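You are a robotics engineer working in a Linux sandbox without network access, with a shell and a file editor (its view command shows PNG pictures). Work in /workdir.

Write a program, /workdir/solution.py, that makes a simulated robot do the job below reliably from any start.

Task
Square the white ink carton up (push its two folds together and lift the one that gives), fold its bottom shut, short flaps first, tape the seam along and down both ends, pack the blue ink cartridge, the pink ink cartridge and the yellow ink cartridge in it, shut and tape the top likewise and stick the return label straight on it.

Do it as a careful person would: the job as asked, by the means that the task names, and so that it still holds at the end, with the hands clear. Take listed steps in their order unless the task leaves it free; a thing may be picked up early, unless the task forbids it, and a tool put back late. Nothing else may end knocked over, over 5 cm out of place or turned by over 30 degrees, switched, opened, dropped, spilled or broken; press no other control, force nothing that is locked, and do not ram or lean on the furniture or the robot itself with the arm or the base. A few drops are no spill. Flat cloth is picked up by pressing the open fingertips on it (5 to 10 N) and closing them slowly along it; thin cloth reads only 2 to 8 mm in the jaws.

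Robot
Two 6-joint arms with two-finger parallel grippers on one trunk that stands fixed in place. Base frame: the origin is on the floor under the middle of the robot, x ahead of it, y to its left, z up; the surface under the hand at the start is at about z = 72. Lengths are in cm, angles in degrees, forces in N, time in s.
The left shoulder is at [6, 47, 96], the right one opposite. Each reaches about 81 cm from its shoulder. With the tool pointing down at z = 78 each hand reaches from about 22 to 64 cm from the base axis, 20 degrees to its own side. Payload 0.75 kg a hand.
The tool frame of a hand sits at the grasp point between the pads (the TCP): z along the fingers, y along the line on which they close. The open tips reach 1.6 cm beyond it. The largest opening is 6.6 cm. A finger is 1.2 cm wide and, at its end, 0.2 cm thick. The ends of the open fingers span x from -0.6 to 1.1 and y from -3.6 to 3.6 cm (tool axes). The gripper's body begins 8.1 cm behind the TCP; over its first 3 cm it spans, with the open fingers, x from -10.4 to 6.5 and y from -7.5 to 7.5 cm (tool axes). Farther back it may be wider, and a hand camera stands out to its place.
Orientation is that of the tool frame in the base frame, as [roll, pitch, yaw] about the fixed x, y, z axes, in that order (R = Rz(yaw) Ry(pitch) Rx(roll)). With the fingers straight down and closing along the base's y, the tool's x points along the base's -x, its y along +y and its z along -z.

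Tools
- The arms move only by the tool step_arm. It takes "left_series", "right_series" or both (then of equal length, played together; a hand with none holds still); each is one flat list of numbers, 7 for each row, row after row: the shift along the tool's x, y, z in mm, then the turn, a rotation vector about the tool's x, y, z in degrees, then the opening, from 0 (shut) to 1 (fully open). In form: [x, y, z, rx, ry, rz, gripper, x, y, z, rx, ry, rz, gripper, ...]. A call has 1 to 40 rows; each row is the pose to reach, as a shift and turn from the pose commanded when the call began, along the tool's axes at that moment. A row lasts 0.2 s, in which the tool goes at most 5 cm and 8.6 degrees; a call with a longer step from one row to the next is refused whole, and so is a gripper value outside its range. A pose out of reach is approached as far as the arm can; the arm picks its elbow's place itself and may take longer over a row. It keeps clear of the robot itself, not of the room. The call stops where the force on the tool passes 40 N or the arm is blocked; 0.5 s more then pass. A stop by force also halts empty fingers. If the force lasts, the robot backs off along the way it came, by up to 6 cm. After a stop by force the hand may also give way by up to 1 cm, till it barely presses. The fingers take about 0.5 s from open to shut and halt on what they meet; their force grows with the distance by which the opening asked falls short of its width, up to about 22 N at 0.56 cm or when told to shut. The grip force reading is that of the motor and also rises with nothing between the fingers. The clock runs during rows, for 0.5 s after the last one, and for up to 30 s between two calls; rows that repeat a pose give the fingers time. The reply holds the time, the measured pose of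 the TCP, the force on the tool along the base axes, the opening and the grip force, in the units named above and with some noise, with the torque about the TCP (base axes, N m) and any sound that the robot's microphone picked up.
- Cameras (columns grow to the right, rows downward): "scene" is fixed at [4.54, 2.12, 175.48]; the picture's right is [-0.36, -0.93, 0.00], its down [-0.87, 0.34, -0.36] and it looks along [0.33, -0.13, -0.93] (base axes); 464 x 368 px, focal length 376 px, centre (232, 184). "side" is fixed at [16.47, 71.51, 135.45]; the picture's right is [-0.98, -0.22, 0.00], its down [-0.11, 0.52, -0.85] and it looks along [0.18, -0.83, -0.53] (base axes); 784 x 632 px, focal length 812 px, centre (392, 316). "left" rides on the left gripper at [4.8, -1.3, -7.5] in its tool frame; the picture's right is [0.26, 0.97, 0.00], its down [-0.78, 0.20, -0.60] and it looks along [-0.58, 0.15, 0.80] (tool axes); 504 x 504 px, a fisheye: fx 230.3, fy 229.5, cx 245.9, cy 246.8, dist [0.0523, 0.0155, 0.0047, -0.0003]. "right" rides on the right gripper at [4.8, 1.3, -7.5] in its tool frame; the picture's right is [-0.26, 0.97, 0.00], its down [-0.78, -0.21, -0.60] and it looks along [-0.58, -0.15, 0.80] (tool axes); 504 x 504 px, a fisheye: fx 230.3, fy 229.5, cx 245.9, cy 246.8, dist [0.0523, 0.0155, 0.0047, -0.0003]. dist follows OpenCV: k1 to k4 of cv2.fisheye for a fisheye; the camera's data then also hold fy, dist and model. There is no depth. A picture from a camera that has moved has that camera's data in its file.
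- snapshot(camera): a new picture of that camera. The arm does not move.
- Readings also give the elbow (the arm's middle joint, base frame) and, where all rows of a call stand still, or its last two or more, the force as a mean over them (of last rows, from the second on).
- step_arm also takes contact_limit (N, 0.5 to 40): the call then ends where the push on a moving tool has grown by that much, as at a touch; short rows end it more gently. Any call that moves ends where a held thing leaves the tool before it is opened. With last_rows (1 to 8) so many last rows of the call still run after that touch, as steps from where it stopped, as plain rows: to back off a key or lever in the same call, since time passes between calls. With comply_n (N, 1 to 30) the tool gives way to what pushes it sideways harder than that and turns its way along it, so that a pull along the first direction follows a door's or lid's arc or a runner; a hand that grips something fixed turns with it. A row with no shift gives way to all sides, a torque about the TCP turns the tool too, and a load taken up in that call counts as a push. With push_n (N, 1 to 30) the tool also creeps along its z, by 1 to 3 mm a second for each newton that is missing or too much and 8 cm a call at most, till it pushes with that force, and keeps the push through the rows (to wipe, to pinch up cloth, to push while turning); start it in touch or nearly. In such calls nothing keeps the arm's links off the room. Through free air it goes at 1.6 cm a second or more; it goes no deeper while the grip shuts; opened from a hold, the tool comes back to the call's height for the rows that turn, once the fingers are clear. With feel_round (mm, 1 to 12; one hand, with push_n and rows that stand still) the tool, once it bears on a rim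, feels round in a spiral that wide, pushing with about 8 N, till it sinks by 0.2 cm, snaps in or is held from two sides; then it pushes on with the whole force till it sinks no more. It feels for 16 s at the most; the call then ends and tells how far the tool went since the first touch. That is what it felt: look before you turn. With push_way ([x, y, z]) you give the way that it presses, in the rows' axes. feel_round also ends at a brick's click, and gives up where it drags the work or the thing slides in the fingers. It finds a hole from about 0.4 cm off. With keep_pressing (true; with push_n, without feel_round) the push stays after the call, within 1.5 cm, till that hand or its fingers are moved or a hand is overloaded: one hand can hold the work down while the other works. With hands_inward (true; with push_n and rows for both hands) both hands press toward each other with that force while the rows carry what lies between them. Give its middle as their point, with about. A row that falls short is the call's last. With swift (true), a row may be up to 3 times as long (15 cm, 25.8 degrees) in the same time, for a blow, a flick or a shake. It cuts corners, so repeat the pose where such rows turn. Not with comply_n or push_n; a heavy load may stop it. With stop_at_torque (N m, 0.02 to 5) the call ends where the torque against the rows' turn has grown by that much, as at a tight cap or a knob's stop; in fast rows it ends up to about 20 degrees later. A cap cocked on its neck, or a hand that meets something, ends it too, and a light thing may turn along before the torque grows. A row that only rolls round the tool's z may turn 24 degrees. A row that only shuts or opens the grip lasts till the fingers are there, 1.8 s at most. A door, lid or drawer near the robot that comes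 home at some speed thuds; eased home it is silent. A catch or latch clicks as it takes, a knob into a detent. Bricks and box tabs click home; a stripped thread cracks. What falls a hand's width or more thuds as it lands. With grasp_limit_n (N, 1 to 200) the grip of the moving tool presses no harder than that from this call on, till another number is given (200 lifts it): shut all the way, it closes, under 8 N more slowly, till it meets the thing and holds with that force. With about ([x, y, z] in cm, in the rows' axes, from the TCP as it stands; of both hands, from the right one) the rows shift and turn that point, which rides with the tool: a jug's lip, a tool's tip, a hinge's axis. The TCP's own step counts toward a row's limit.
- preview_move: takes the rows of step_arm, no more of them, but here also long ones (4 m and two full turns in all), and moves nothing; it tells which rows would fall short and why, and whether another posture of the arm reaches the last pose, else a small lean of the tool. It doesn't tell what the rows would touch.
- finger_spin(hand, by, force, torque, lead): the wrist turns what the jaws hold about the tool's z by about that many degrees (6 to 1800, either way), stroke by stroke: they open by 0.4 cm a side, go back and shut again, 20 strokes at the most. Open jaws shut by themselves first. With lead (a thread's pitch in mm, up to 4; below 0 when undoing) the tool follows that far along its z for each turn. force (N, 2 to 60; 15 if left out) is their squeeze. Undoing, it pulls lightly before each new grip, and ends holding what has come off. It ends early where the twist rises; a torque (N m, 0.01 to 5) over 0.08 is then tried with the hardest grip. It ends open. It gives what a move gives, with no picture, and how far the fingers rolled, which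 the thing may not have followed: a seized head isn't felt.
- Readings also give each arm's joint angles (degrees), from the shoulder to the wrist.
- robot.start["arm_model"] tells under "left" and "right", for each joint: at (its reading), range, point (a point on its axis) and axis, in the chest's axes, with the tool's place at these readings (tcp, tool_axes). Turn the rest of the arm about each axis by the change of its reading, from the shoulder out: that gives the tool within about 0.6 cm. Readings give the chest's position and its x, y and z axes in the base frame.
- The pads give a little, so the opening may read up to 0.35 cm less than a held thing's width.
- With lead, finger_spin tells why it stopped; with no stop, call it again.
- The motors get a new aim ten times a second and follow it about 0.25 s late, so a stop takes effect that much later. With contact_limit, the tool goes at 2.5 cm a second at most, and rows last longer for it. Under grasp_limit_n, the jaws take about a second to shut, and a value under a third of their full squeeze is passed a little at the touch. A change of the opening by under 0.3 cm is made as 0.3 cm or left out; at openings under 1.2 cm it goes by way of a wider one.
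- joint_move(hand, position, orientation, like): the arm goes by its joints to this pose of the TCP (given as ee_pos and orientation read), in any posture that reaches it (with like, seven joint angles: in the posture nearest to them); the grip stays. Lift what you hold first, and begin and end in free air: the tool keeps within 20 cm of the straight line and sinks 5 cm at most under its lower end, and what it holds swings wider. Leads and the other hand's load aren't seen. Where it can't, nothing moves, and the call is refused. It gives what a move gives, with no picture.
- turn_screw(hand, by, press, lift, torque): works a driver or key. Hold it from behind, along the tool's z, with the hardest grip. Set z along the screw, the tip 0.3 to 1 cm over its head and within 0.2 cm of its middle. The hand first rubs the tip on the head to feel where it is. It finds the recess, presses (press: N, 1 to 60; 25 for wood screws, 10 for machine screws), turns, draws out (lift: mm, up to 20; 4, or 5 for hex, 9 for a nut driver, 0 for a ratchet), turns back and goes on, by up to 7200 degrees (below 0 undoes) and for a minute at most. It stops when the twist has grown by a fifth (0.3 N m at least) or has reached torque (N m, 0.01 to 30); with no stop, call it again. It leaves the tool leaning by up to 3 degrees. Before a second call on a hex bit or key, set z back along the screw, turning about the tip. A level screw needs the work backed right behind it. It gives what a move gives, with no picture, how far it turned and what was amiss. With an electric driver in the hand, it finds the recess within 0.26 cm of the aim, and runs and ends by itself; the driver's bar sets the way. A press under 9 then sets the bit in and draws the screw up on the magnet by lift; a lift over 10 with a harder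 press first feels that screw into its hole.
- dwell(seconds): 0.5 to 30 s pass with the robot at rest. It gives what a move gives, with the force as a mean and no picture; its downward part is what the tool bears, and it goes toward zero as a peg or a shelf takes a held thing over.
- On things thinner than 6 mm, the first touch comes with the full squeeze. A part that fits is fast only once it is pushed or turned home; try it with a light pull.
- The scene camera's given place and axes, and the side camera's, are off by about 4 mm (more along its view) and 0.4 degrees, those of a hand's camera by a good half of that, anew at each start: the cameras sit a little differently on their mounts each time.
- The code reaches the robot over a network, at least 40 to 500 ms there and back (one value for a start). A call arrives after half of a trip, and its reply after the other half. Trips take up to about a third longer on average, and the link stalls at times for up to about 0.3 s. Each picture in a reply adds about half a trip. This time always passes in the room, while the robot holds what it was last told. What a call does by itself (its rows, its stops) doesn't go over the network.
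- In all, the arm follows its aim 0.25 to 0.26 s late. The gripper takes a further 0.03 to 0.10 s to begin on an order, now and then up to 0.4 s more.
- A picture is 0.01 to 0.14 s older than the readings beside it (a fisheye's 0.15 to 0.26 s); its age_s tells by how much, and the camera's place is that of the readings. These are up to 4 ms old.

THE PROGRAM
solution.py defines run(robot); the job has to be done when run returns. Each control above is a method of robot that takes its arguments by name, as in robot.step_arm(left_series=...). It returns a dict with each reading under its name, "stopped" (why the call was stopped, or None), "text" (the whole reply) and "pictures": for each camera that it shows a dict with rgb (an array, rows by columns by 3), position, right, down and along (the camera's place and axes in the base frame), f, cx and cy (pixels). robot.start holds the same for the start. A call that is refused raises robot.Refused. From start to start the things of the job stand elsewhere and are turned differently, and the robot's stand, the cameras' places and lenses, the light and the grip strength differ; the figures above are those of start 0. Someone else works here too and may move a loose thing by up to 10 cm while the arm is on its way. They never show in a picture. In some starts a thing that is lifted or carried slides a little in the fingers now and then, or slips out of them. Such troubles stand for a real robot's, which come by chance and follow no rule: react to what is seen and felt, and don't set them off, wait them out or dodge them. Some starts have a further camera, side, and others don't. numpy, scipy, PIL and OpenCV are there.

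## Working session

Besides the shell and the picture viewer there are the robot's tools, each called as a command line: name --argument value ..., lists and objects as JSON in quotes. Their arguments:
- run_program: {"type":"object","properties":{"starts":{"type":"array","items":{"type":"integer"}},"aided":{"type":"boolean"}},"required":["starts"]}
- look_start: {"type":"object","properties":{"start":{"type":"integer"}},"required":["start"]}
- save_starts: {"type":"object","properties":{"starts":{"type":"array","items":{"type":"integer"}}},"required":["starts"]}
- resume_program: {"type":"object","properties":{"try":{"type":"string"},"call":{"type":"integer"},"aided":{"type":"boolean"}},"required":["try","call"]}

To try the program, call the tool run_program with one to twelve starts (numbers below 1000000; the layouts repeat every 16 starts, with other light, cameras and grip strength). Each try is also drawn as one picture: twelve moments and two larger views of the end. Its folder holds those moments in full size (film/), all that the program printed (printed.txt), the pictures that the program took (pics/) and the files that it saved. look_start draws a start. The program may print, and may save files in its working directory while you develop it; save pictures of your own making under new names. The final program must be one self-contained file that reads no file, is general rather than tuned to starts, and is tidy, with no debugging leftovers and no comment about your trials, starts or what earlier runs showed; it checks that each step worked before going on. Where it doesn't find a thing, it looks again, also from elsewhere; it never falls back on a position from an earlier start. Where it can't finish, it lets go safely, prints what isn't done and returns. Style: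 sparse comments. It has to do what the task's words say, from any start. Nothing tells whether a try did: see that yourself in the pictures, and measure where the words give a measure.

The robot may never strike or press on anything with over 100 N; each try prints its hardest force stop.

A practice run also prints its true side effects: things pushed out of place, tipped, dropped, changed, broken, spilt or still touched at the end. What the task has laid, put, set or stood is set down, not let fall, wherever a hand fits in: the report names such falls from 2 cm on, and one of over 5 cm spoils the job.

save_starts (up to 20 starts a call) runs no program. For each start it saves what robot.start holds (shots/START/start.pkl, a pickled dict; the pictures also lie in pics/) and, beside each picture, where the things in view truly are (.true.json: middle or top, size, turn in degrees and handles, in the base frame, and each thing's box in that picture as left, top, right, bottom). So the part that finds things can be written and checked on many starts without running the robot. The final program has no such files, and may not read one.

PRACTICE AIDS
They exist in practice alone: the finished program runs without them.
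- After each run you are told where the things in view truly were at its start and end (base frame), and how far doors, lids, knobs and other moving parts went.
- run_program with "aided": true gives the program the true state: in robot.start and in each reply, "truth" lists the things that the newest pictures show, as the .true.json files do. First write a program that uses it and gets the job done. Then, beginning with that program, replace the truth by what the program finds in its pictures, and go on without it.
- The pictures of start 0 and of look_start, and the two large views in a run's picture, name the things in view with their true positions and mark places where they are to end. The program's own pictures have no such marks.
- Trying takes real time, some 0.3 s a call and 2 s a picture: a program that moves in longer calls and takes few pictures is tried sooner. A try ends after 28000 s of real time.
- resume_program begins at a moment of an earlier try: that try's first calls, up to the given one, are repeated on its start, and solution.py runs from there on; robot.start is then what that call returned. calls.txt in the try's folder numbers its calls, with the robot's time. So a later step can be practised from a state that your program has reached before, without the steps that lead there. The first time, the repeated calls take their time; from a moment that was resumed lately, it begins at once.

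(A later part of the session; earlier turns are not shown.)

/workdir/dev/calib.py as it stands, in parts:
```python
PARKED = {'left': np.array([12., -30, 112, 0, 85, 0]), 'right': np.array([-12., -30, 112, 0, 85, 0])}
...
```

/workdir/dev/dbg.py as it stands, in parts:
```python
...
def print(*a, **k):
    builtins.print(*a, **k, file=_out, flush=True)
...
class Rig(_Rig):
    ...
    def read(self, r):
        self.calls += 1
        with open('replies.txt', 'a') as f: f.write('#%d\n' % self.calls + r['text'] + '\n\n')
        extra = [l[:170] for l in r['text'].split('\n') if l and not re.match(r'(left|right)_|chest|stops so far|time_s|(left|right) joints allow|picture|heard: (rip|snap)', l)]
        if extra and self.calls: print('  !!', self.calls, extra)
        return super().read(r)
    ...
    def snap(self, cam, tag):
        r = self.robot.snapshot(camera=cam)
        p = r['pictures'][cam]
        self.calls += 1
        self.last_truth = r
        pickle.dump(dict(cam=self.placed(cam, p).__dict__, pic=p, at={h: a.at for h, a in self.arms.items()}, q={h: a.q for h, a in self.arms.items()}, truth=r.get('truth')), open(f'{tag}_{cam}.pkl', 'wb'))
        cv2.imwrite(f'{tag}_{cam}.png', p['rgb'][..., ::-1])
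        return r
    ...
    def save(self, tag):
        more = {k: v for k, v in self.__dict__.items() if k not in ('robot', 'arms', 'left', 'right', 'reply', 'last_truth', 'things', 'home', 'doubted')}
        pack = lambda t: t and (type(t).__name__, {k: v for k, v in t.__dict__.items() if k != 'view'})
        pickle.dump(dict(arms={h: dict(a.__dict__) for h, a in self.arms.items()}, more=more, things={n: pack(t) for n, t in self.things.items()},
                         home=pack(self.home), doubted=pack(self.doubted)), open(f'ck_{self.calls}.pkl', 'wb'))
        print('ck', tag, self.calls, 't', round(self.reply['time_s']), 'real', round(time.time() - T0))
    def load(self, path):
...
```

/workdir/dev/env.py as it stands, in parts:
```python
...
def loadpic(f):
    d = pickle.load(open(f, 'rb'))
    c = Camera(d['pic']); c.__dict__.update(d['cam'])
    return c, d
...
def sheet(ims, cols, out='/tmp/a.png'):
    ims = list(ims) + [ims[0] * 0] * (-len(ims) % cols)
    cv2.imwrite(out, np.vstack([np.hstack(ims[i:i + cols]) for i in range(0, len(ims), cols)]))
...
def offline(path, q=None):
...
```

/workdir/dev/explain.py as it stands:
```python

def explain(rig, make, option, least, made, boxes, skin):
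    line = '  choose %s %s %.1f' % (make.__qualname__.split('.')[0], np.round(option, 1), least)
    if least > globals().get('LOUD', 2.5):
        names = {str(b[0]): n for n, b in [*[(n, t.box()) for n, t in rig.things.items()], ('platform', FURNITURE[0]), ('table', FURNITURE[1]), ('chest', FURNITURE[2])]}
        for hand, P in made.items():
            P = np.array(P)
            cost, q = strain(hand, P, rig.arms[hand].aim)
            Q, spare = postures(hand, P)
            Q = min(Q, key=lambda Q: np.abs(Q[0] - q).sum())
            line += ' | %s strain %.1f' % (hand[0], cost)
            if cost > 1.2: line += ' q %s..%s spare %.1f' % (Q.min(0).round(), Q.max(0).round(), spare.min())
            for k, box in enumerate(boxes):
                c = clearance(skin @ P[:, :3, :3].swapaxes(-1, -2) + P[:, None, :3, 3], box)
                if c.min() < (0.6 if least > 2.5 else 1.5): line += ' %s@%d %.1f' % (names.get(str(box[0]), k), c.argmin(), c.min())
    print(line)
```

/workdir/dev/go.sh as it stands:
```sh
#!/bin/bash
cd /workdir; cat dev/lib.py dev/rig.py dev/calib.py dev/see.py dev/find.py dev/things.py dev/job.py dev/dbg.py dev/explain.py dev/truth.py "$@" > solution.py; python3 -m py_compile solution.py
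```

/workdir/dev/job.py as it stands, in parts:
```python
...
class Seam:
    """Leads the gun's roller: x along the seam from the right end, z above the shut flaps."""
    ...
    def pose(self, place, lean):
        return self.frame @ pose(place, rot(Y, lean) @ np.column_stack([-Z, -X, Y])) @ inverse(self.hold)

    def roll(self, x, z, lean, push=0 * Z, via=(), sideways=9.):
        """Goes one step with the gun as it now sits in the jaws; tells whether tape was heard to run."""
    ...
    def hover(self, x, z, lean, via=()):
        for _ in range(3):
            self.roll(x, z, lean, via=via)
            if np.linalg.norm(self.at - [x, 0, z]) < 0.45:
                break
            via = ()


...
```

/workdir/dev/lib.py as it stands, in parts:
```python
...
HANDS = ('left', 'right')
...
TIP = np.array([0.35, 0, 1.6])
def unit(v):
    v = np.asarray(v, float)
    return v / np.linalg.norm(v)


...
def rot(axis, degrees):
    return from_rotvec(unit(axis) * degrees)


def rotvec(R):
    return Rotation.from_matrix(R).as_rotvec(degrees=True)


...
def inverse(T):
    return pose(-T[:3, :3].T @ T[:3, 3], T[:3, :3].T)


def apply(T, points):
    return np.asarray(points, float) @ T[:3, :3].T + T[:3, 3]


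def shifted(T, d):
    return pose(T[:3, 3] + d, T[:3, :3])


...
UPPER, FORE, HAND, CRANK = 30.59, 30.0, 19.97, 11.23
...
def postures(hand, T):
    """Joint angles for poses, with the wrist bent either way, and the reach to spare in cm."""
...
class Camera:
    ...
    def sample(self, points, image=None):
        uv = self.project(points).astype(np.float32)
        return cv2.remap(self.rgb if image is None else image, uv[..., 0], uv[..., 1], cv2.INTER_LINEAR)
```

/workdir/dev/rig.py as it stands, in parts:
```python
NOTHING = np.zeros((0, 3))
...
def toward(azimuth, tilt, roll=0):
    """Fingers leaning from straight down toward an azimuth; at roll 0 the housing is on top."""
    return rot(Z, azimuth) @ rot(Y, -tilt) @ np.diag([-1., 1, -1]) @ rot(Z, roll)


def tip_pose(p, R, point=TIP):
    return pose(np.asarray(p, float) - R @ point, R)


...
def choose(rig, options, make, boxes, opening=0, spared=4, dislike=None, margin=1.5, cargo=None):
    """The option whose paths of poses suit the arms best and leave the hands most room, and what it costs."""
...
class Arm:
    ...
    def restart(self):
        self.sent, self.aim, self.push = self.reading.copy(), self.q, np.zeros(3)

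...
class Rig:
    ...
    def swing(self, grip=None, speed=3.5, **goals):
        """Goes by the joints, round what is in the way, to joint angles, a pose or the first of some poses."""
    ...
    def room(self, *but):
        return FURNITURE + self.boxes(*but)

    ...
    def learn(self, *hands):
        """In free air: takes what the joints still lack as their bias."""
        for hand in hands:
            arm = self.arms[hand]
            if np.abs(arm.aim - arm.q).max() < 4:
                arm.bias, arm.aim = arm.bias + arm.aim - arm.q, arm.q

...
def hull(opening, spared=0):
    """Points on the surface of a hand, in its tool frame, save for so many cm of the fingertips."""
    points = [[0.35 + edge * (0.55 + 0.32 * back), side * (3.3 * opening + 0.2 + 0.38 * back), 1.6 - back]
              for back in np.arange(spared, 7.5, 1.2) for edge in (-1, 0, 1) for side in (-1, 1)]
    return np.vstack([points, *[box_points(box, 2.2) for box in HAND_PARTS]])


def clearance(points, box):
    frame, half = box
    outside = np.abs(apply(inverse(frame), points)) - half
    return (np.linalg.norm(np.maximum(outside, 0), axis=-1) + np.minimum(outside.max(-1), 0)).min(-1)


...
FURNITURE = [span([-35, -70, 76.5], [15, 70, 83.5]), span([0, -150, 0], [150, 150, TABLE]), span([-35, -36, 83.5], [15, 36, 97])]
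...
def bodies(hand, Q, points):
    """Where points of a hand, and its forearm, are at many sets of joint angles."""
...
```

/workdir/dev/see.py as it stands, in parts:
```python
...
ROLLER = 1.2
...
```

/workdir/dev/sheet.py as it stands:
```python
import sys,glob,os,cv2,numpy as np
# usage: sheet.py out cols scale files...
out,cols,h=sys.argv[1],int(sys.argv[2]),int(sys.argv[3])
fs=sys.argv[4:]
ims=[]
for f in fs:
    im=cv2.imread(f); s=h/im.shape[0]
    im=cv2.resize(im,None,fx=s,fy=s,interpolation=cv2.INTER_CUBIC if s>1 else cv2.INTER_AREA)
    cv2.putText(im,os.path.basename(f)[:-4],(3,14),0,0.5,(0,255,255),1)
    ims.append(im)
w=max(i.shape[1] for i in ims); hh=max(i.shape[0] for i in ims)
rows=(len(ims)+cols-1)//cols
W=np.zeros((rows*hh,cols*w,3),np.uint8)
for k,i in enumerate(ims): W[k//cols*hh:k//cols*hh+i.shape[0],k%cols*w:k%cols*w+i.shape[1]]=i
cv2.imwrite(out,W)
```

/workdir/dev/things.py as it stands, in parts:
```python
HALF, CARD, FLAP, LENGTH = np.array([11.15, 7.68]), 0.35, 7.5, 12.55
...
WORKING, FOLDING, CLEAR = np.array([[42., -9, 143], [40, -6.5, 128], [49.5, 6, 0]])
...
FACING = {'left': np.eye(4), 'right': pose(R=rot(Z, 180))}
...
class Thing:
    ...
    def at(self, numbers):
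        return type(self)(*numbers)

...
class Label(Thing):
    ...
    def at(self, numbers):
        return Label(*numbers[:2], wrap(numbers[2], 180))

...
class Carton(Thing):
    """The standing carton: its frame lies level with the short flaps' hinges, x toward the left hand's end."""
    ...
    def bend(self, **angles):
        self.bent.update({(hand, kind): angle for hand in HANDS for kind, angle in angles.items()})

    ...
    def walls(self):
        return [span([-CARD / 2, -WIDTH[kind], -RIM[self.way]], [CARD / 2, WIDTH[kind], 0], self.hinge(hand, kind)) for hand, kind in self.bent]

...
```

```bash
cd /workdir; cat runs/079_start0/out.txt | cut -c1-190 | head -60; python3 dev/sheet.py /tmp/a.png 2 500 runs/079_start0/*end_s*.png
```

```text
 237 -13.5,-5.2,-15.0 p0,0 at -13.7,-0.5,-5.3 ang -15,-0,-1 lag 0.1,0.5,0.1 fit 47,-0,0 18.6,1.4 0.23 o2.19 F -1,-1,-5
 239 -13.5,-5.2,-15.0 p0,0 at -13.3,0.3,-5.5 ang -16,1,-1 lag -0.0,0.2,0.5 fit 47,-0,0 18.6,1.4 0.22 o2.19 F 4,4,-7
 241 -13.5,-5.2,-15.0 p0,0 at -13.6,-0.1,-5.1 ang -16,0,-0 lag 0.0,0.2,0.3 fit 47,-0,0 18.6,1.4 0.22 o2.19 F 3,3,-6
 243 -12.5,-5.1,-15.0 p3,0 at -12.7,-0.4,-4.8 ang -17,0,-0 lag -0.8,0.5,0.0 fit 47,-0,0 18.6,1.4 0.22 o2.19 F -1,-1,-4
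 245 -12.5,-4.8,-15.0 p4,0 at -12.7,-0.3,-5.3 ang -15,0,-0 lag -0.3,0.5,0.4 fit 47,-1,-0 18.6,1.4 0.22 o2.19 F -5,-3,-4
 247 -12.5,-5.3,-15.0 p5,0 at -12.7,-0.1,-5.5 ang -15,1,-0 lag -0.5,0.3,0.4 fit 47,-3,-0 18.7,1.4 0.22 o2.21 F -3,-1,-5
 249 -12.5,-5.5,-15.0 p6,0 at -12.7,0.0,-5.7 ang -14,1,-1 lag -0.8,0.4,0.1 fit 46,-6,-1 18.7,1.4 0.22 o2.30 F -3,2,-5
 251 -12.5,-5.7,-15.0 p7,0 at -12.7,1.0,-5.9 ang -14,2,-5 lag -0.7,0.2,0.1 fit 45,-8,-4 18.7,1.5 0.22 o2.35 F -4,-0,-5
 253 -12.5,-5.9,-15.0 p8,0 at -12.6,2.1,-6.2 ang -15,4,-5 lag -0.9,0.3,0.2 fit 42,-10,-8 18.7,1.5 0.23 o2.46 F -3,4,-7
 255 -12.5,-3.8,-15.0 p8,1 at -12.6,2.4,-4.1 ang -15,2,-3 lag -0.6,0.4,0.3 fit 40,-12,-11 18.8,1.5 0.23 o2.54 F -5,1,-6
 257 -12.5,-2.3,-15.0 p8,1 at -12.5,2.5,-2.5 ang -15,1,-2 lag -0.3,0.3,0.4 fit 40,-13,-12 18.8,1.5 0.22 o2.59 F -9,-2,-5
 259 -12.5,-0.8,-15.0 p8,1 at -12.5,2.4,-1.0 ang -15,1,-2 lag -0.4,0.4,0.4 fit 39,-14,-13 18.8,1.5 0.21 o2.67 F -7,-2,-6
259leg l 38.4,-6.2,90.3 lag -0.2,0.3,-0.2 F -1,1,14 | r 58.6,-21.0,105.6 lag -0.3,-0.4,0.6 F 7,-3,-6 |  C=[37.1, -14.7, 84.6]/-38/90 bb=90 fb=90 lb=97 LW=87 rb=91
 263 -10.6,1.9,-8.0 p0,0 at -8.8,-0.8,2.8 ang -16,-1,3 lag 0.3,0.4,0.3 fit 39,-7,-9 19.0,1.5 0.22 o2.27 F -0,0,-5 rip
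 265 -10.6,1.9,-8.0 p0,0 at -10.4,-0.1,2.1 ang -9,0,-0 lag 0.2,0.5,0.2 fit 39,-6,-9 18.9,1.5 0.20 o2.27 F -0,-1,-5
ck top 265 t 643 real 977
 267 -10.6,1.2,-8.0 p-0,-6 at -10.7,0.1,1.0 ang -9,1,0 lag 0.4,0.3,1.1 fit 39,-6,-9 18.9,1.5 0.20 o2.27 F -0,-1,-1
 269 -7.6,1.2,-3.7 p1,-6 at -4.6,1.7,1.2 ang -12,9,6 lag -0.1,0.4,0.7 fit 30,0,-2 19.0,1.2 0.20 o2.19 F -1,-3,-1 rip rip
 271 -4.6,1.2,1.7 p1,-6 at -4.6,0.6,0.7 ang 4,1,0 lag -0.5,0.8,0.3 fit 29,-2,-1 19.1,1.4 0.17 o2.19 F -1,-2,0
 276 -1.6,1.2,7.1 p1,-6 at -0.8,0.4,1.1 ang 2,2,0 lag -0.4,0.9,-0.0 fit 28,2,-1 18.9,1.3 0.17 o2.19 F -2,-1,4 rip
 278 1.4,1.2,12.5 p1,-6 at 1.1,0.4,1.1 ang 13,1,1 lag -0.1,0.7,0.0 fit 27,2,-0 18.8,1.4 0.16 o2.19 F -0,0,1 rip
 280 4.4,1.2,17.9 p1,-6 at 3.4,-0.2,1.1 ang 20,0,1 lag 0.3,0.8,0.1 fit 27,0,0 18.9,1.4 0.15 o2.19 F -1,0,-0 rip
 282 7.4,1.2,23.3 p1,-6 at 7.5,-0.0,1.1 ang 25,0,1 lag 0.1,0.9,-0.0 fit 27,-0,0 18.9,1.3 0.15 o2.19 F 0,-1,3 rip
 284 10.4,1.2,28.0 p1,-6 at 10.7,0.0,1.2 ang 29,-0,1 lag -0.2,1.0,-0.0 fit 27,-0,-0 18.9,1.4 0.15 o2.19 F 0,-3,2 rip rip
ck end 284 t 680 real 1068
 286 13.3,-1.5,56.0 p0,0 at 13.2,0.1,-1.7 ang 57,-0,3 lag -0.1,0.7,0.0 fit 27,-0,0 19.0,1.4 0.15 o2.19 F -0,-1,-5
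 288 12.5,-1.7,56.0 p-3,-0 at 12.6,0.2,-1.4 ang 58,1,2 lag 0.7,0.6,-0.3 fit 27,0,1 18.9,1.3 0.15 o2.19 F -2,2,-4
 290 12.5,-1.4,56.0 p-4,-0 at 12.6,-0.0,-1.9 ang 56,0,3 lag 0.4,0.7,-0.1 fit 27,2,2 18.9,1.4 0.14 o2.19 F 5,-4,-4
 292 12.5,-1.9,56.0 p-5,-0 at 12.6,0.0,-2.0 ang 56,0,3 lag 0.5,0.8,-0.5 fit 27,4,2 18.9,1.4 0.13 o2.21 F 5,-3,-4
 294 12.5,-2.8,56.0 p-5,-1 at 12.8,0.0,-3.9 ang 55,0,2 lag 0.5,0.8,-0.1 fit 27,7,3 18.9,1.6 0.12 o2.27 F 4,-2,-5
 296 12.5,-4.1,56.0 p-5,-1 at 12.7,0.0,-4.3 ang 57,0,3 lag 0.3,0.9,-0.2 fit 27,7,4 19.0,1.5 0.13 o2.30 F 3,0,-4 rip
 298 12.5,-5.4,56.0 p-5,-1 at 12.8,-0.2,-5.5 ang 57,-1,2 lag 0.1,1.1,-0.2 fit 27,8,4 18.9,1.6 0.12 o2.30 F 3,2,-3
298leg l 42.5,-2.4,90.0 lag -0.1,0.4,0.2 F -0,0,13 | r 22.7,9.2,97.2 lag -0.3,-0.8,0.1 F -4,0,-3 |  C=[37.1, -14.7, 84.6]/-38/90 bb=90 bt=1 fb=90 ft=1 lb=97 LW=87 rb=91
ck leg 300 t 702 real 1127
 302 12.5,-5.5,46.0 p-4,-0 at 12.8,-0.0,-5.6 ang 48,0,2 lag 0.0,1.0,-0.1 fit 27,8,4 18.9,1.6 0.11 o2.32 F 5,-2,-3
 304 12.5,-5.6,38.0 p-4,-0 at 13.1,0.6,-5.8 ang 38,2,2 lag 0.1,1.2,-0.1 fit 24,10,4 19.0,1.4 0.10 o2.32 F 7,-2,-4 snap
306taped l 42.6,-2.4,98.9 lag -0.1,0.3,-0.0 F -5,3,-3 | r 23.3,9.2,111.7 lag 0.1,-0.7,0.5 F 1,1,-4 |  C=[37.1, -14.5, 84.6]/-37/90 bb=90 bt=1 fb=90 ft=1 lb=97 LW=87 rb=91
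  choose gun_path [-10   0] 2.4
314end l 30.1,52.0,108.2 lag -0.2,0.0,-0.1 F -0,1,-2 | r 30.5,-52.5,107.9 lag -0.6,0.4,0.1 F 2,-2,2 |  C=[37.1, -14.5, 84.6]/-37/90
```

View /tmp/a.png

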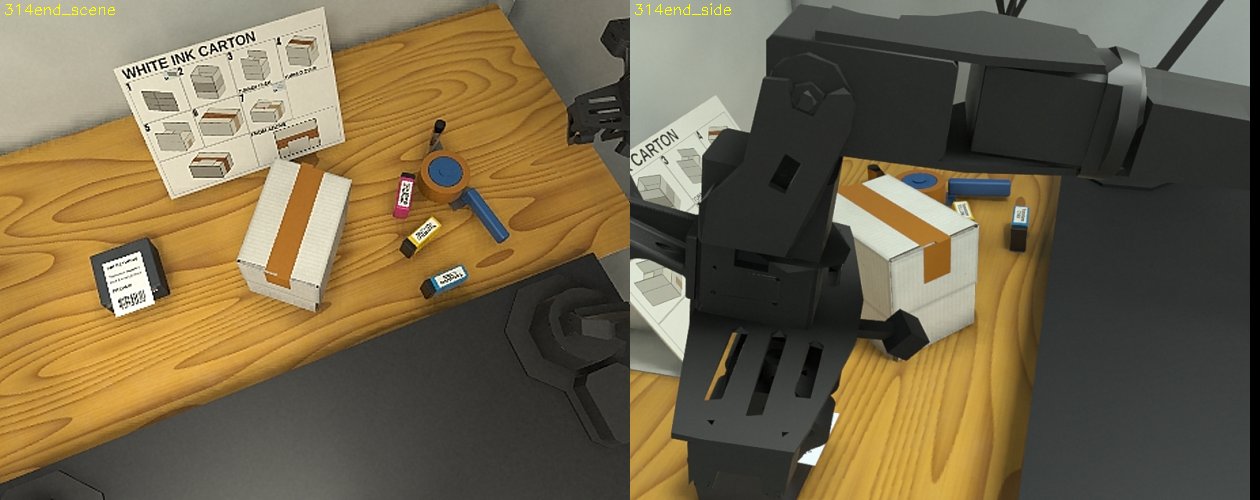

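```bash
cd /workdir; cat >> dev/dbg.py <<'E'
def peek(rig):
    """Pictures of both end walls."""
    carton = rig.things['carton']
    for hand in HANDS:
        F = carton.frame @ FACING[hand]
        def stages(d, az, tilt, roll):
            R = toward(az, tilt, roll)
            return {hand: [F @ tip_pose([11 + d, 0, 9], R)]}
        look = lambda d, az, tilt, roll: 5 * (1 - toward(az, tilt, roll) @ [-0.58, 0, 0.8] @ unit([-d, 0, -18]))
        option, cost = choose(rig, itertools.product((9, 12), range(0, 360, 30), (0, 20, 40), range(0, 360, 30)), stages, rig.room(), 1, dislike=look)
        rig.swing(**stages(*option), grip={hand: 1})
        rig.snap(hand, '%03dpeek' % rig.calls)
        rig.swing(**PARKED)
E
cat > dev/e53.py <<'E'
def run(robot):
    rig = Rig(robot).load('079_start0/ck_300.pkl')
    rig.held = None
    for arm in rig.arms.values():
        arm.load, arm.cargo, arm.point = 0, NOTHING, TIP
        arm.restart()
    peek(rig)
E
bash dev/go.sh dev/e53.py; tail -2 runs/079_start0/calls.txt; head -3 runs/079_start0/calls.txt
```

```text
315 745.6 s snapshot
316 746.0 s snapshot
1 3.9 s step_arm
2 4.2 s snapshot
3 9.1 s step_arm
```

resume_program --try "079_start0" --call 316

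```text
start 0: the program ran to its end; ended at 772 s after 6 calls; force stops 0; side effects: none; picture: runs/080_start0/film.png
truly, at the start (base frame, cm): white ink carton middle [37.8, 0.0, 72.2], turned -90.0 degrees; blue ink cartridge middle [24.3, -34.0, 74.6], turned 3.0 degrees; white ink carton inside top [33.3, 0.0, 79.8], turned -90.0 degrees; pink ink cartridge middle [45.3, -34.6, 74.6], turned -123.0 degrees; yellow ink cartridge middle [35.0, -33.7, 74.6], turned 21.0 degrees; return label middle [45.3, 25.5, 79.5], turned -90.0 degrees; white ink carton left wall middle [37.8, 3.5, 72.8], turned to 2.0 degrees (shut 90.0, open 0.0); white ink carton left bottom flap middle [29.3, 3.5, 72.8], turned to 0.0 degrees (shut 90.0, open 0.0); white ink carton front bottom flap middle [28.9, 0.0, 72.2], turned to 0.0 degrees (shut 90.0, open 0.0); white ink carton left top flap middle [46.3, 3.5, 72.8], turned to 0.0 degrees (shut 90.0, open 0.0); blue tape gun middle [41.2, -47.3, 74.9], turned -2.0 degrees; white ink carton front top flap middle [46.7, 0.0, 72.2], turned to 0.0 degrees (shut 90.0, open 0.0); white ink carton right bottom flap middle [29.3, -18.5, 72.4], turned to -0.0 degrees (shut 90.0, open 0.0); white ink carton back wall middle [37.8, -15.0, 73.1], turned to 178.0 degrees (shut 90.0, open 0.0); white ink carton back bottom flap middle [28.9, -15.0, 73.1], turned to 0.0 degrees (shut 90.0, open 0.0); label feeder middle [47.9, 25.5, 75.7], turned -90.0 degrees
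truly, at the end (base frame, cm): white ink carton middle [37.1, -14.5, 84.6], turned -37.0 degrees; blue ink cartridge middle [24.3, -34.0, 74.6], turned 3.0 degrees; white ink carton inside top [41.7, -8.4, 89.1], turned -37.0 degrees; pink ink cartridge middle [45.3, -34.6, 74.6], turned -123.0 degrees; yellow ink cartridge middle [35.0, -33.7, 74.6], turned 21.0 degrees; return label middle [45.3, 25.5, 79.5], turned -90.0 degrees; blue tape gun middle [42.9, -46.0, 74.9], turned 9.0 degrees
truly, parts that move: white ink carton left wall turns from 90 (shut) to 0 (open) degrees: 2 at the start, 2 to 87.4 on the way, 87.4 at the end; white ink carton left bottom flap turns from 90 (shut) to 0 (open) degrees: 0 at the start, 0 to 96.8 on the way, 96.8 at the end; white ink carton front bottom flap turns from 90 (shut) to 0 (open) degrees: 0 at the start, 0 to 90.4 on the way, 90.3 at the end; white ink carton left top flap turns from 90 (shut) to 0 (open) degrees: 0 at the start, 0 to 0 on the way, 0 at the end; white ink carton front top flap turns from 90 (shut) to 0 (open) degrees: 0 at the start, 0 to 0.6 on the way, 0.6 at the end; white ink carton right bottom flap turns from 90 (shut) to 0 (open) degrees: -0 at the start, -0 to 91 on the way, 91 at the end; white ink carton back wall turns from 90 (shut) to 0 (open) degrees: 178 at the start, 92.6 to 178 on the way, 92.6 at the end; white ink carton back bottom flap turns from 90 (shut) to 0 (open) degrees: 0 at the start, 0 to 90.3 on the way, 90.3 at the end
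```

```bash
cd /workdir; cat runs/080_start0/out.txt | cut -c1-190 | head; python3 dev/sheet.py /tmp/a.png 2 500 runs/080_start0/*peek*.png
```

```text
  choose peek [ 12 330   0 150] 0.3
  choose peek [  9  60  20 210] 0.4
```

View /tmp/a.png

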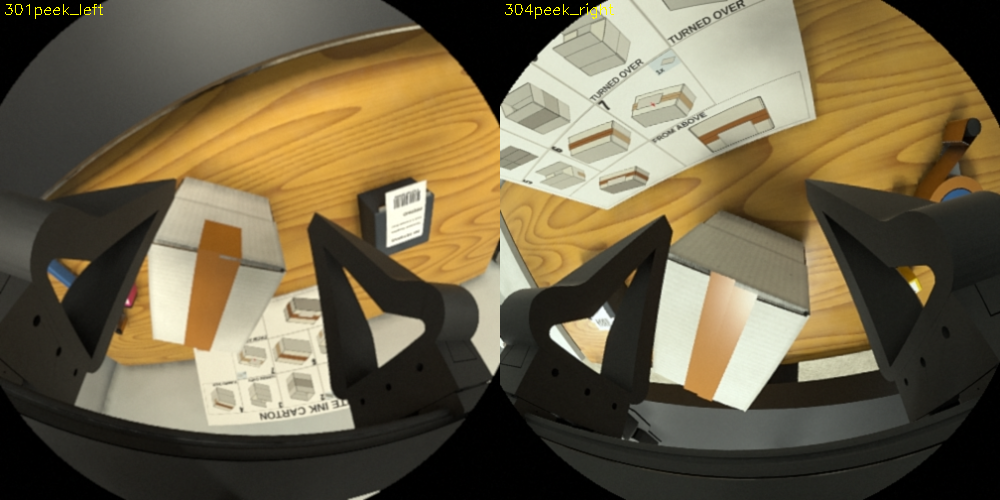

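```bash
cd /workdir; cat > /tmp/g3.py <<'E'
exec(open('/workdir/dev/env.py').read())
rig = offline('079_start0/ck_300.pkl')
F = rig.things['carton'].frame
ims=[]
for f in ('080_start0/301peek_left','079_start0/314end_side','079_start0/314end_scene'):
    c,d = loadpic('runs/'+f+'.pkl')
    if 'side' in f: c = Camera(d['pic'])
    g = np.dstack(np.meshgrid(11.33, np.arange(-8,8,.05), np.arange(2,-10,-.05))).reshape(1,-1)
    ys, zs = np.meshgrid(np.arange(-8,8,.04), np.arange(2,-10,-.04))
    im = c.sample(apply(F, np.dstack([0*ys+11.33, ys, zs])))[...,::-1].copy()
    for z in range(0,-9,-1): cv2.line(im,(0,int((2-z)/.04)),(30,int((2-z)/.04)),(0,0,255),1)
    ims.append(im)
sheet(ims,3)
E
python3 /tmp/g3.py
```

```text
(no output)
```

View /tmp/a.png

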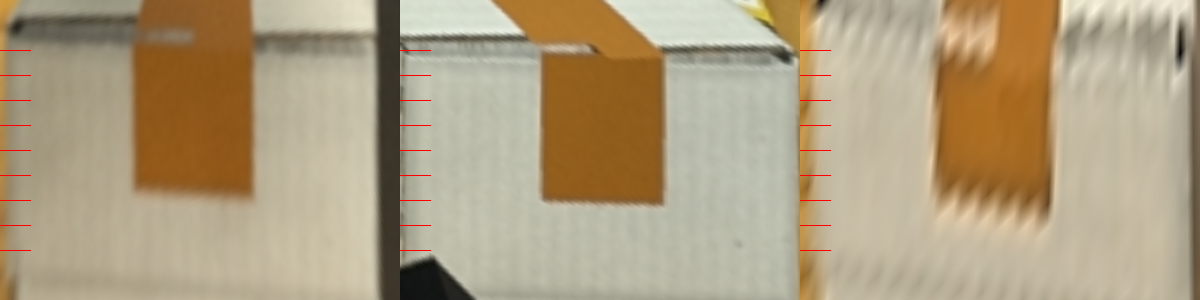

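```bash
cd /workdir; cat > /tmp/g4.py <<'E'
exec(open('/workdir/dev/env.py').read())
rig = offline('079_start0/ck_300.pkl')
end = HALF[0] + CARD / 2 + ROLLER
hold = lambda d: pose([0.35, 0, 0.5], rot(Y, -d) @ rot(X, 180)) @ pose([18.7, -3.25, 1.45])
skin = hull(0.33)
for way in ('down','up'):
  for place in ((42,-9,143),(41,-11,143)):
    F = shifted(Carton(way,*place).frame, .52*Z)
    print(way, place)
    for x,z,lean in ((-end-1,-5,-15),(-end-1,-5,-35),(-end-1,-5,-45),(-end,0,-35),(-end,0,-45),(-10.6,2,5),(0,1.2,15),(10.4,1.2,28),(end+1,-1,56),(end,-5.5,56),(end,-5.5,65),(end,-5.5,30)):
        line='%5.1f %4.1f %3d' % (x,z,lean)
        for d in (47,37,27):
            T = F @ pose([x,0,z], rot(Y,lean) @ np.column_stack([-Z,-X,Y])) @ inverse(hold(d))
            Q, spare = postures('right', T)
            q = min(Q, key=lambda q: abs(q[3]))
            P = bodies('right', q, skin)[0]
            line += ' | %s sp %.1f cl %.0f' % (q[2:].round().astype(int), spare, min(clearance(P, b) for b in FURNITURE))
        print(re.sub(r'\[ +','[',line))
E
python3 /tmp/g4.py
```

```text
down (42, -9, 143)
-13.5 -5.0 -15 | [62  40  63 -43] sp 5.9 cl 29 | [74  53  52 -56] sp 8.9 cl 27 | [84  71  45 -73] sp 11.8 cl 25
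-13.5 -5.0 -35 | [34  52  82 -35] sp 1.2 cl 25 | [55  62  68 -47] sp 4.4 cl 25 | [69  75  59 -60] sp 7.4 cl 23
-13.5 -5.0 -45 | [11  59  92 -24] sp -0.9 cl 22 | [43  66  76 -40] sp 2.4 cl 21 | [60  77  66 -53] sp 5.5 cl 20
-12.5  0.0 -35 | [25  51  87 -27] sp 0.5 cl 30 | [52  60  71 -41] sp 3.8 cl 30 | [67  71  61 -53] sp 7.0 cl 28
-12.5  0.0 -45 | [11  59  94 -19] sp -1.2 cl 26 | [42  65  77 -35] sp 2.1 cl 26 | [60  75  66 -47] sp 5.4 cl 25
-10.6  2.0   5 | [71  15  54 -29] sp 8.0 cl 28 | [82  26  40 -40] sp 11.3 cl 27 | [92  48  29 -61] sp 14.3 cl 25
  0.0  1.2  15 | [83 -15  46   0] sp 11.5 cl 22 | [94 -16  30   1] sp 15.0 cl 21 | [102 -18  14   3] sp 18.2 cl 20
 10.4  1.2  28 | [77 -43  60  25] sp 9.6 cl 13 | [88 -53  47  35] sp 13.2 cl 12 | [98 -69  35  51] sp 16.5 cl 11
 13.5 -1.0  56 | [64 -67  78  32] sp 6.3 cl 1 | [77 -76  68  41] sp 9.8 cl 1 | [88 -87  59  52] sp 13.3 cl -0
 12.5 -5.5  56 | [71 -69  75  39] sp 8.0 cl -3 | [83 -79  65  49] sp 11.5 cl -3 | [93   88  -58 -119] sp 14.8 cl -4
 12.5 -5.5  65 | [65 -74  80  37] sp 6.7 cl -6 | [78 -83  71  46] sp 10.1 cl -6 | [89   85  -64 -123] sp 13.5 cl -6
 12.5 -5.5  30 | [84 -51  55  38] sp 11.7 cl 6 | [94 -65  45  51] sp 15.1 cl 5 | [103 -86  37  70] sp 18.3 cl 4
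down (41, -11, 143)
-13.5 -5.0 -15 | [68  41  62 -47] sp 7.2 cl 28 | [79  55  52 -60] sp 10.3 cl 27 | [88  73  46 -76] sp 13.1 cl 25
-13.5 -5.0 -35 | [43  53  81 -39] sp 2.4 cl 25 | [61  63  69 -51] sp 5.6 cl 25 | [73  75  61 -63] sp 8.6 cl 23
-13.5 -5.0 -45 | [21  59  91 -29] sp 0.2 cl 22 | [50  66  76 -44] sp 3.4 cl 21 | [65  78  67 -56] sp 6.6 cl 20
-12.5  0.0 -35 | [38  52  85 -33] sp 1.6 cl 30 | [58  60  72 -44] sp 4.9 cl 30 | [71  72  62 -56] sp 8.1 cl 28
-12.5  0.0 -45 | [11  59  95 -20] sp -0.1 cl 27 | [49  65  78 -39] sp 3.2 cl 26 | [65  75  68 -50] sp 6.5 cl 25
-10.6  2.0   5 | [76  16  53 -32] sp 9.6 cl 28 | [87  29  39 -43] sp 12.8 cl 26 | [96  51  29 -65] sp 15.8 cl 25
  0.0  1.2  15 | [89 -15  45  -1] sp 13.3 cl 21 | [99 -15  29   0] sp 16.8 cl 20 | [107 -16  13   0] sp 20.0 cl 19
 10.4  1.2  28 | [83 -44  59  27] sp 11.5 cl 13 | [94 -54  46  37] sp 15.0 cl 12 | [103 -71  36  53] sp 18.4 cl 11
 13.5 -1.0  56 | [71 -68  78  35] sp 8.2 cl 1 | [84 -76  68  44] sp 11.7 cl 1 | [94 -88  60  54] sp 15.1 cl -0
 12.5 -5.5  56 | [78 -70  75  42] sp 9.9 cl -3 | [89 -80  66  52] sp 13.4 cl -4 | [98   87  -60 -117] sp 16.7 cl -4
 12.5 -5.5  65 | [73 -74  80  41] sp 8.5 cl -6 | [85 -83  72  50] sp 12.0 cl -6 | [95   85  -65 -121] sp 15.4 cl -7
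 12.5 -5.5  30 | [90 -52  55  40] sp 13.7 cl 5 | [99 -66  45  54] sp 17.1 cl 4 | [108 -87  38  73] sp 20.3 cl 3
up (42, -9, 143)
-13.5 -5.0 -15 | [72  45  54 -53] sp 8.2 cl 21 | [82  62  45 -70] sp 11.1 cl 21 | [90  83  42 -90] sp 13.6 cl 20
-13.5 -5.0 -35 | [45  54  74 -45] sp 2.6 cl 17 | [61  66  64 -58] sp 5.6 cl 17 | [72  81  57 -72] sp 8.4 cl 16
-13.5 -5.0 -45 | [11  59  88 -30] sp -0.1 cl 14 | [47  68  72 -49] sp 3.0 cl 13 | [62  81  64 -63] sp 5.9 cl 13
-12.5  0.0 -35 | [44  53  77 -40] sp 2.5 cl 22 | [61  64  65 -52] sp 5.6 cl 22 | [73  78  58 -66] sp 8.6 cl 21
-12.5  0.0 -45 | [21  59  88 -30] sp 0.2 cl 19 | [50  67  73 -45] sp 3.4 cl 18 | [65  79  64 -58] sp 6.5 cl 18
-10.6  2.0   5 | [84  19  40 -35] sp 11.9 cl 25 | [94  37  28 -53] sp 15.0 cl 24 | [101  73  22 -88] sp 17.7 cl 22
  0.0  1.2  15 | [95 -20  33   6] sp 15.5 cl 17 | [104 -27  17  13] sp 18.8 cl 16 | [112  81  -4 -96] sp 21.8 cl 15
 10.4  1.2  28 | [88 -50  50  37] sp 13.1 cl 6 | [98 -65  40  52] sp 16.5 cl 6 | [106 -89  33  74] sp 19.6 cl 5
 13.5 -1.0  56 | [70 -70  74  42] sp 7.8 cl -6 | [82 -80  66  52] sp 11.2 cl -6 | [92   86  -59 -116] sp 14.5 cl -6
 12.5 -5.5  56 | [74 -72  71  49] sp 8.9 cl -6 | [85 -84  64  60] sp 12.2 cl -5 | [94   82  -59 -108] sp 15.3 cl -6
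 12.5 -5.5  65 | [67 -76  78  45] sp 6.9 cl -7 | [79 -86  70  55] sp 10.3 cl -7 | [89   81  -65 -113] sp 13.4 cl -7
 12.5 -5.5  30 | [91 -59  48  51] sp 14.2 cl -0 | [100 -78  41  68] sp 17.4 cl -0 | [108  78 -38 -89] sp 20.3 cl -0
up (41, -11, 143)
-13.5 -5.0 -15 | [77  47  53 -57] sp 9.6 cl 21 | [86  64  46 -73] sp 12.5 cl 21 | [94  84  44 -93] sp 15.0 cl 20
-13.5 -5.0 -35 | [52  55  74 -49] sp 3.8 cl 17 | [66  67  65 -61] sp 6.8 cl 17 | [76  81  59 -74] sp 9.5 cl 16
-13.5 -5.0 -45 | [33  59  84 -40] sp 1.1 cl 14 | [54  69  73 -53] sp 4.1 cl 13 | [67  81  65 -66] sp 7.0 cl 13
-12.5  0.0 -35 | [51  54  77 -44] sp 3.7 cl 22 | [66  65  66 -55] sp 6.8 cl 22 | [77  78  59 -68] sp 9.8 cl 21
-12.5  0.0 -45 | [35  59  86 -37] sp 1.3 cl 19 | [56  68  73 -49] sp 4.5 cl 18 | [69  80  65 -61] sp 7.6 cl 18
-10.6  2.0   5 | [89  21  39 -38] sp 13.5 cl 25 | [98  41  28 -58] sp 16.6 cl 24 | [105  76  23 -93] sp 19.4 cl 22
  0.0  1.2  15 | [100 -20  32   6] sp 17.4 cl 17 | [109 -27  16  13] sp 20.8 cl 15 | [116  64  -4 -79] sp 23.8 cl 14
 10.4  1.2  28 | [94 -51  50  40] sp 15.1 cl 6 | [103 -67  40  54] sp 18.5 cl 5 | [111   89  -34 -103] sp 21.7 cl 4
 13.5 -1.0  56 | [77 -70  74  46] sp 9.7 cl -6 | [88 -81  66  56] sp 13.2 cl -6 | [98   86  -61 -113] sp 16.4 cl -7
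 12.5 -5.5  56 | [81 -73  71  52] sp 10.8 cl -6 | [91 -84  65  63] sp 14.1 cl -6 | [100   81  -61 -105] sp 17.2 cl -6
 12.5 -5.5  65 | [74 -76  78  49] sp 8.8 cl -7 | [85 -86  71  59] sp 12.2 cl -7 | [95   81  -67 -110] sp 15.3 cl -7
 12.5 -5.5  30 | [97 -61  48  54] sp 16.2 cl -0 | [106 -80  41  72] sp 19.5 cl -1 | [113  76 -39 -86] sp 22.4 cl -1
```

```bash
cd /workdir; cat > dev/e54.py <<'E'
def run(robot):
    rig = Rig(robot).load('078_start0/ck_232.pkl')
    carton = rig.things['carton']
    end = HALF[0] + CARD / 2 + ROLLER
    seam = Seam(rig, carton)
    carton.bend(short=90, long=90)
    L = -30
    rig.swing(right=[seam.pose([x, 0, z], lean) for x, z, lean in ((-end - 3, 6, -15), (-end, -5, L), (0, ROLLER, 15), (end, 0, 54), (end, -5, 56))], speed=2.5)
    rig.learn('right')
    seam.look(seam.droop)
    for force in (4, 5, 6, 7.5, 9):
        seam.hover(-end - 0.5, -5.2, L)
        seam.roll(-end, -5.2, L, force * X, sideways=0)
        seam.roll(-end, -5.2, L, force * X, sideways=0.3)
        if abs(seam.at[1]) < 0.8 and any([seam.roll(-end, z, L, force * X + Z, sideways=0.6) for z in (-3.8, -2.3)]):
            break
    seam.roll(-end, -0.8, L, force * X + Z, sideways=0.6)
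    seam.hover(-10.6, 1.9, 5, via=[(-end - 0.6, -0.4, L), (-end - 0.3, 2, -15)])
    rig.save('top')
    seam.roll(-10.6, ROLLER, 5, -5 * Z, sideways=0)
    seam.roll(-7.6, ROLLER, 5, X - 5 * Z, sideways=1)
    seam.roll(-4.6, ROLLER, 8, X - 5 * Z, sideways=1)
    top = Carton('up', *WORKING)
    seam.frame = shifted(top.frame, 0.52 * Z)
    for d in (47, 37, 27):
        seam.hold = pose([0.35, 0, 0.5], rot(Y, -d) @ rot(X, 180)) @ pose([18.7, -3.25, 1.45])
        path = [seam.pose([x, 0, z], lean) for x, z, lean in ((-4, 12, 10), (0, 12, 25), (10, 12, 30), (end + 1, 6, 52), *[(end, z, 52) for z in (2, 0, -2, -4, -5, -6)], (end, -5, 56), (end, -5, 60))]
        rows = [inverse(rig.right.sent) @ T for T in path]
        r = robot.preview_move(right_series=[float(v) for D in rows for v in (*D[:3, 3] * 10, *rotvec(D[:3, :3]), 0)])
        print(d, r['text'][-420:], [apply(T, [0, 0, -HAND]).round(0) for T in path[-5:]])
E
bash dev/go.sh dev/e54.py
```

```text
(no output)
```

resume_program --try "078_start0" --call 232

```text
start 0: the program ran to its end; ended at 654 s after 38 calls; force stops 0; side effects: ink carton back bottom is still touched; ink carton front bottom is still touched; ink gun is still touched; picture: runs/081_start0/film.png
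truly, at the start (base frame, cm): white ink carton middle [37.8, 0.0, 72.2], turned -90.0 degrees; blue ink cartridge middle [24.3, -34.0, 74.6], turned 3.0 degrees; white ink carton inside top [33.3, 0.0, 79.8], turned -90.0 degrees; pink ink cartridge middle [45.3, -34.6, 74.6], turned -123.0 degrees; yellow ink cartridge middle [35.0, -33.7, 74.6], turned 21.0 degrees; return label middle [45.3, 25.5, 79.5], turned -90.0 degrees; white ink carton left wall middle [37.8, 3.5, 72.8], turned to 2.0 degrees (shut 90.0, open 0.0); white ink carton left bottom flap middle [29.3, 3.5, 72.8], turned to 0.0 degrees (shut 90.0, open 0.0); white ink carton front bottom flap middle [28.9, 0.0, 72.2], turned to 0.0 degrees (shut 90.0, open 0.0); white ink carton left top flap middle [46.3, 3.5, 72.8], turned to 0.0 degrees (shut 90.0, open 0.0); blue tape gun middle [41.2, -47.3, 74.9], turned -2.0 degrees; white ink carton front top flap middle [46.7, 0.0, 72.2], turned to 0.0 degrees (shut 90.0, open 0.0); white ink carton right bottom flap middle [29.3, -18.5, 72.4], turned to -0.0 degrees (shut 90.0, open 0.0); white ink carton back wall middle [37.8, -15.0, 73.1], turned to 178.0 degrees (shut 90.0, open 0.0); white ink carton back bottom flap middle [28.9, -15.0, 73.1], turned to 0.0 degrees (shut 90.0, open 0.0); label feeder middle [47.9, 25.5, 75.7], turned -90.0 degrees
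truly, at the end (base frame, cm): white ink carton middle [37.1, -14.7, 84.6], turned -38.0 degrees; blue ink cartridge middle [24.3, -34.0, 74.6], turned 3.0 degrees; white ink carton inside top [41.8, -8.6, 89.1], turned -38.0 degrees; pink ink cartridge middle [45.3, -34.6, 74.6], turned -123.0 degrees; yellow ink cartridge middle [35.0, -33.7, 74.6], turned 21.0 degrees; return label middle [45.3, 25.5, 79.5], turned -90.0 degrees; white ink carton left bottom flap middle [36.1, -4.4, 88.9], turned to 96.8 degrees (shut 90.0, open 0.0); white ink carton front bottom flap middle [39.5, -11.7, 89.7], turned to 90.4 degrees (shut 90.0, open 0.0); white ink carton back bottom flap middle [44.7, -5.9, 89.7], turned to 90.3 degrees (shut 90.0, open 0.0); blue tape gun middle [47.9, -13.3, 105.8], turned -41.0 degrees; white ink carton left wall middle [33.2, -2.0, 84.6], turned to 87.4 degrees (shut 90.0, open 0.0); white ink carton back wall middle [47.0, -2.9, 84.6], turned to 92.6 degrees (shut 90.0, open 0.0); white ink carton right bottom flap middle [48.0, -13.2, 89.3], turned to 91.0 degrees (shut 90.0, open 0.0); white ink carton left top flap middle [33.2, -2.0, 76.2], turned to 0.0 degrees (shut 90.0, open 0.0); white ink carton right wall middle [50.9, -15.6, 84.6], turned to 87.4 degrees (shut 90.0, open 0.0); white ink carton front top flap middle [37.1, -14.7, 75.8], turned to 0.2 degrees (shut 90.0, open 0.0)
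truly, parts that move: white ink carton left wall turns from 90 (shut) to 0 (open) degrees: 2 at the start, 2 to 87.4 on the way, 87.4 at the end; white ink carton left bottom flap turns from 90 (shut) to 0 (open) degrees: 0 at the start, 0 to 96.8 on the way, 96.8 at the end; white ink carton front bottom flap turns from 90 (shut) to 0 (open) degrees: 0 at the start, 0 to 90.4 on the way, 90.4 at the end; white ink carton left top flap turns from 90 (shut) to 0 (open) degrees: 0 at the start, 0 to 0 on the way, 0 at the end; white ink carton front top flap turns from 90 (shut) to 0 (open) degrees: 0 at the start, 0 to 0.3 on the way, 0.2 at the end; white ink carton right bottom flap turns from 90 (shut) to 0 (open) degrees: -0 at the start, -0 to 91 on the way, 91 at the end; white ink carton back wall turns from 90 (shut) to 0 (open) degrees: 178 at the start, 92.6 to 178 on the way, 92.6 at the end; white ink carton back bottom flap turns from 90 (shut) to 0 (open) degrees: 0 at the start, 0 to 90.3 on the way, 90.3 at the end
```

```bash
cd /workdir; cat runs/081_start0/out.txt | cut -c1-600 | head -70
```

```text
 237 -13.0,-5.2,-30.0 p0,0 at -12.9,-0.1,-4.9 ang -30,0,1 lag -0.1,-0.1,-0.4 fit 47,-0,0 18.6,1.4 0.25 o2.19 F 5,5,-6
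 239 -12.5,-5.2,-30.0 p4,0 at -12.6,-0.1,-5.5 ang -30,1,1 lag -0.4,-0.0,-0.3 fit 47,-1,-0 18.6,1.4 0.26 o2.19 F 1,4,-6 rip
 241 -12.5,-5.2,-30.0 p4,0 at -12.6,0.1,-5.7 ang -29,1,1 lag -0.4,-0.2,-0.0 fit 47,-3,-0 18.6,1.4 0.25 o2.19 F -2,2,-6
 243 -12.5,-3.8,-30.0 p4,1 at -12.6,0.3,-3.8 ang -29,1,0 lag -0.4,-0.3,-0.4 fit 46,-4,-1 18.7,1.4 0.25 o2.24 F 1,5,-7
 245 -12.5,-2.3,-30.0 p4,1 at -12.6,0.2,-2.6 ang -29,1,-0 lag -0.4,-0.1,-0.4 fit 46,-6,-1 18.7,1.4 0.26 o2.30 F -9,-6,-2
 247 -13.0,-5.2,-30.0 p0,0 at -13.0,-0.2,-5.3 ang -31,-1,1 lag -0.2,-0.3,-0.2 fit 47,-5,-1 18.7,1.4 0.25 o2.27 F 5,5,-6
 249 -12.5,-5.2,-30.0 p5,0 at -12.6,-0.1,-5.1 ang -30,1,0 lag -0.5,-0.5,-0.4 fit 47,-5,-1 18.7,1.4 0.25 o2.27 F -5,0,-5
 251 -12.5,-5.2,-30.0 p5,0 at -12.6,-0.0,-6.0 ang -29,1,0 lag -0.3,-0.4,0.0 fit 47,-7,-2 18.8,1.4 0.25 o2.32 F -0,4,-6
 253 -12.5,-3.8,-30.0 p5,1 at -12.6,1.2,-3.3 ang -29,4,-5 lag -0.4,-0.2,-0.6 fit 44,-8,-6 18.7,1.5 0.25 o2.32 F -4,0,-5 rip
 255 -12.5,-2.3,-30.0 p5,1 at -12.6,1.1,-2.9 ang -30,2,-1 lag -0.2,-0.3,-0.1 fit 42,-8,-8 18.7,1.5 0.25 o2.35 F -6,-0,-5
 257 -12.5,-0.8,-30.0 p5,1 at -12.5,0.6,-0.8 ang -30,0,0 lag -0.0,-0.4,-0.1 fit 43,-8,-8 18.8,1.5 0.26 o2.35 F -10,-5,-3 rip
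 259 -10.6,1.9,5.0 p0,0 at -9.5,-0.8,2.4 ang 2,-1,3 lag 0.1,-0.1,-0.5 fit 43,-4,-5 18.8,1.5 0.22 o2.24 F -0,-0,-5
 261 -10.6,1.9,5.0 p0,0 at -10.3,-0.1,1.9 ang 5,-0,1 lag 0.1,-0.1,-0.4 fit 43,-3,-4 18.8,1.5 0.21 o2.24 F -1,-1,-3
ck top 261 t 644 real 111
 263 -10.6,1.2,5.0 p-0,-5 at -10.3,0.1,1.5 ang 5,1,1 lag 0.0,-0.5,0.3 fit 44,-2,-3 18.8,1.5 0.21 o2.21 F 2,1,-5
 265 -7.6,1.2,5.0 p1,-5 at -7.4,-0.3,1.0 ang 5,1,1 lag -0.0,-0.3,0.4 fit 44,-2,-3 18.9,1.5 0.20 o2.21 F -3,-6,0
 267 -4.6,1.2,8.0 p1,-5 at -4.5,-0.1,1.1 ang 8,0,1 lag -0.1,-0.2,-0.0 fit 44,-2,-3 18.9,1.5 0.19 o2.21 F -1,-4,-1
47 right hand would fall short: row 4, 5, 6, 7, 8, 9, 10, 11, 12 (row 4: the arm would meet the other arm; short by 11.4 cm and 18.0 degrees; another posture of the arm reaches the last pose) [array([  5.,   4., 102.]), array([  5.,   4., 101.]), array([  5.,   4., 100.]), array([ 4.,  5., 99.]), array([ 2.,  5., 97.])]
37 right hand would fall short: row 4, 5, 6, 7, 8, 9, 10, 11, 12 (row 4: the arm would meet the other arm; short by 11.4 cm and 18.0 degrees; another posture of the arm reaches the last pose) [array([  5.,   0., 100.]), array([ 5.,  0., 99.]), array([ 5.,  0., 98.]), array([ 4.,  1., 98.]), array([ 3.,  2., 96.])]
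27 right hand would fall short: row 4, 5, 6, 7, 8, 9, 10, 11, 12 (row 4: the arm would meet the other arm; short by 11.5 cm and 18.0 degrees; another posture of the arm reaches the last pose) [array([ 6., -3., 98.]), array([ 6., -3., 97.]), array([ 6., -3., 96.]), array([ 5., -2., 96.]), array([ 4., -1., 94.])]
```

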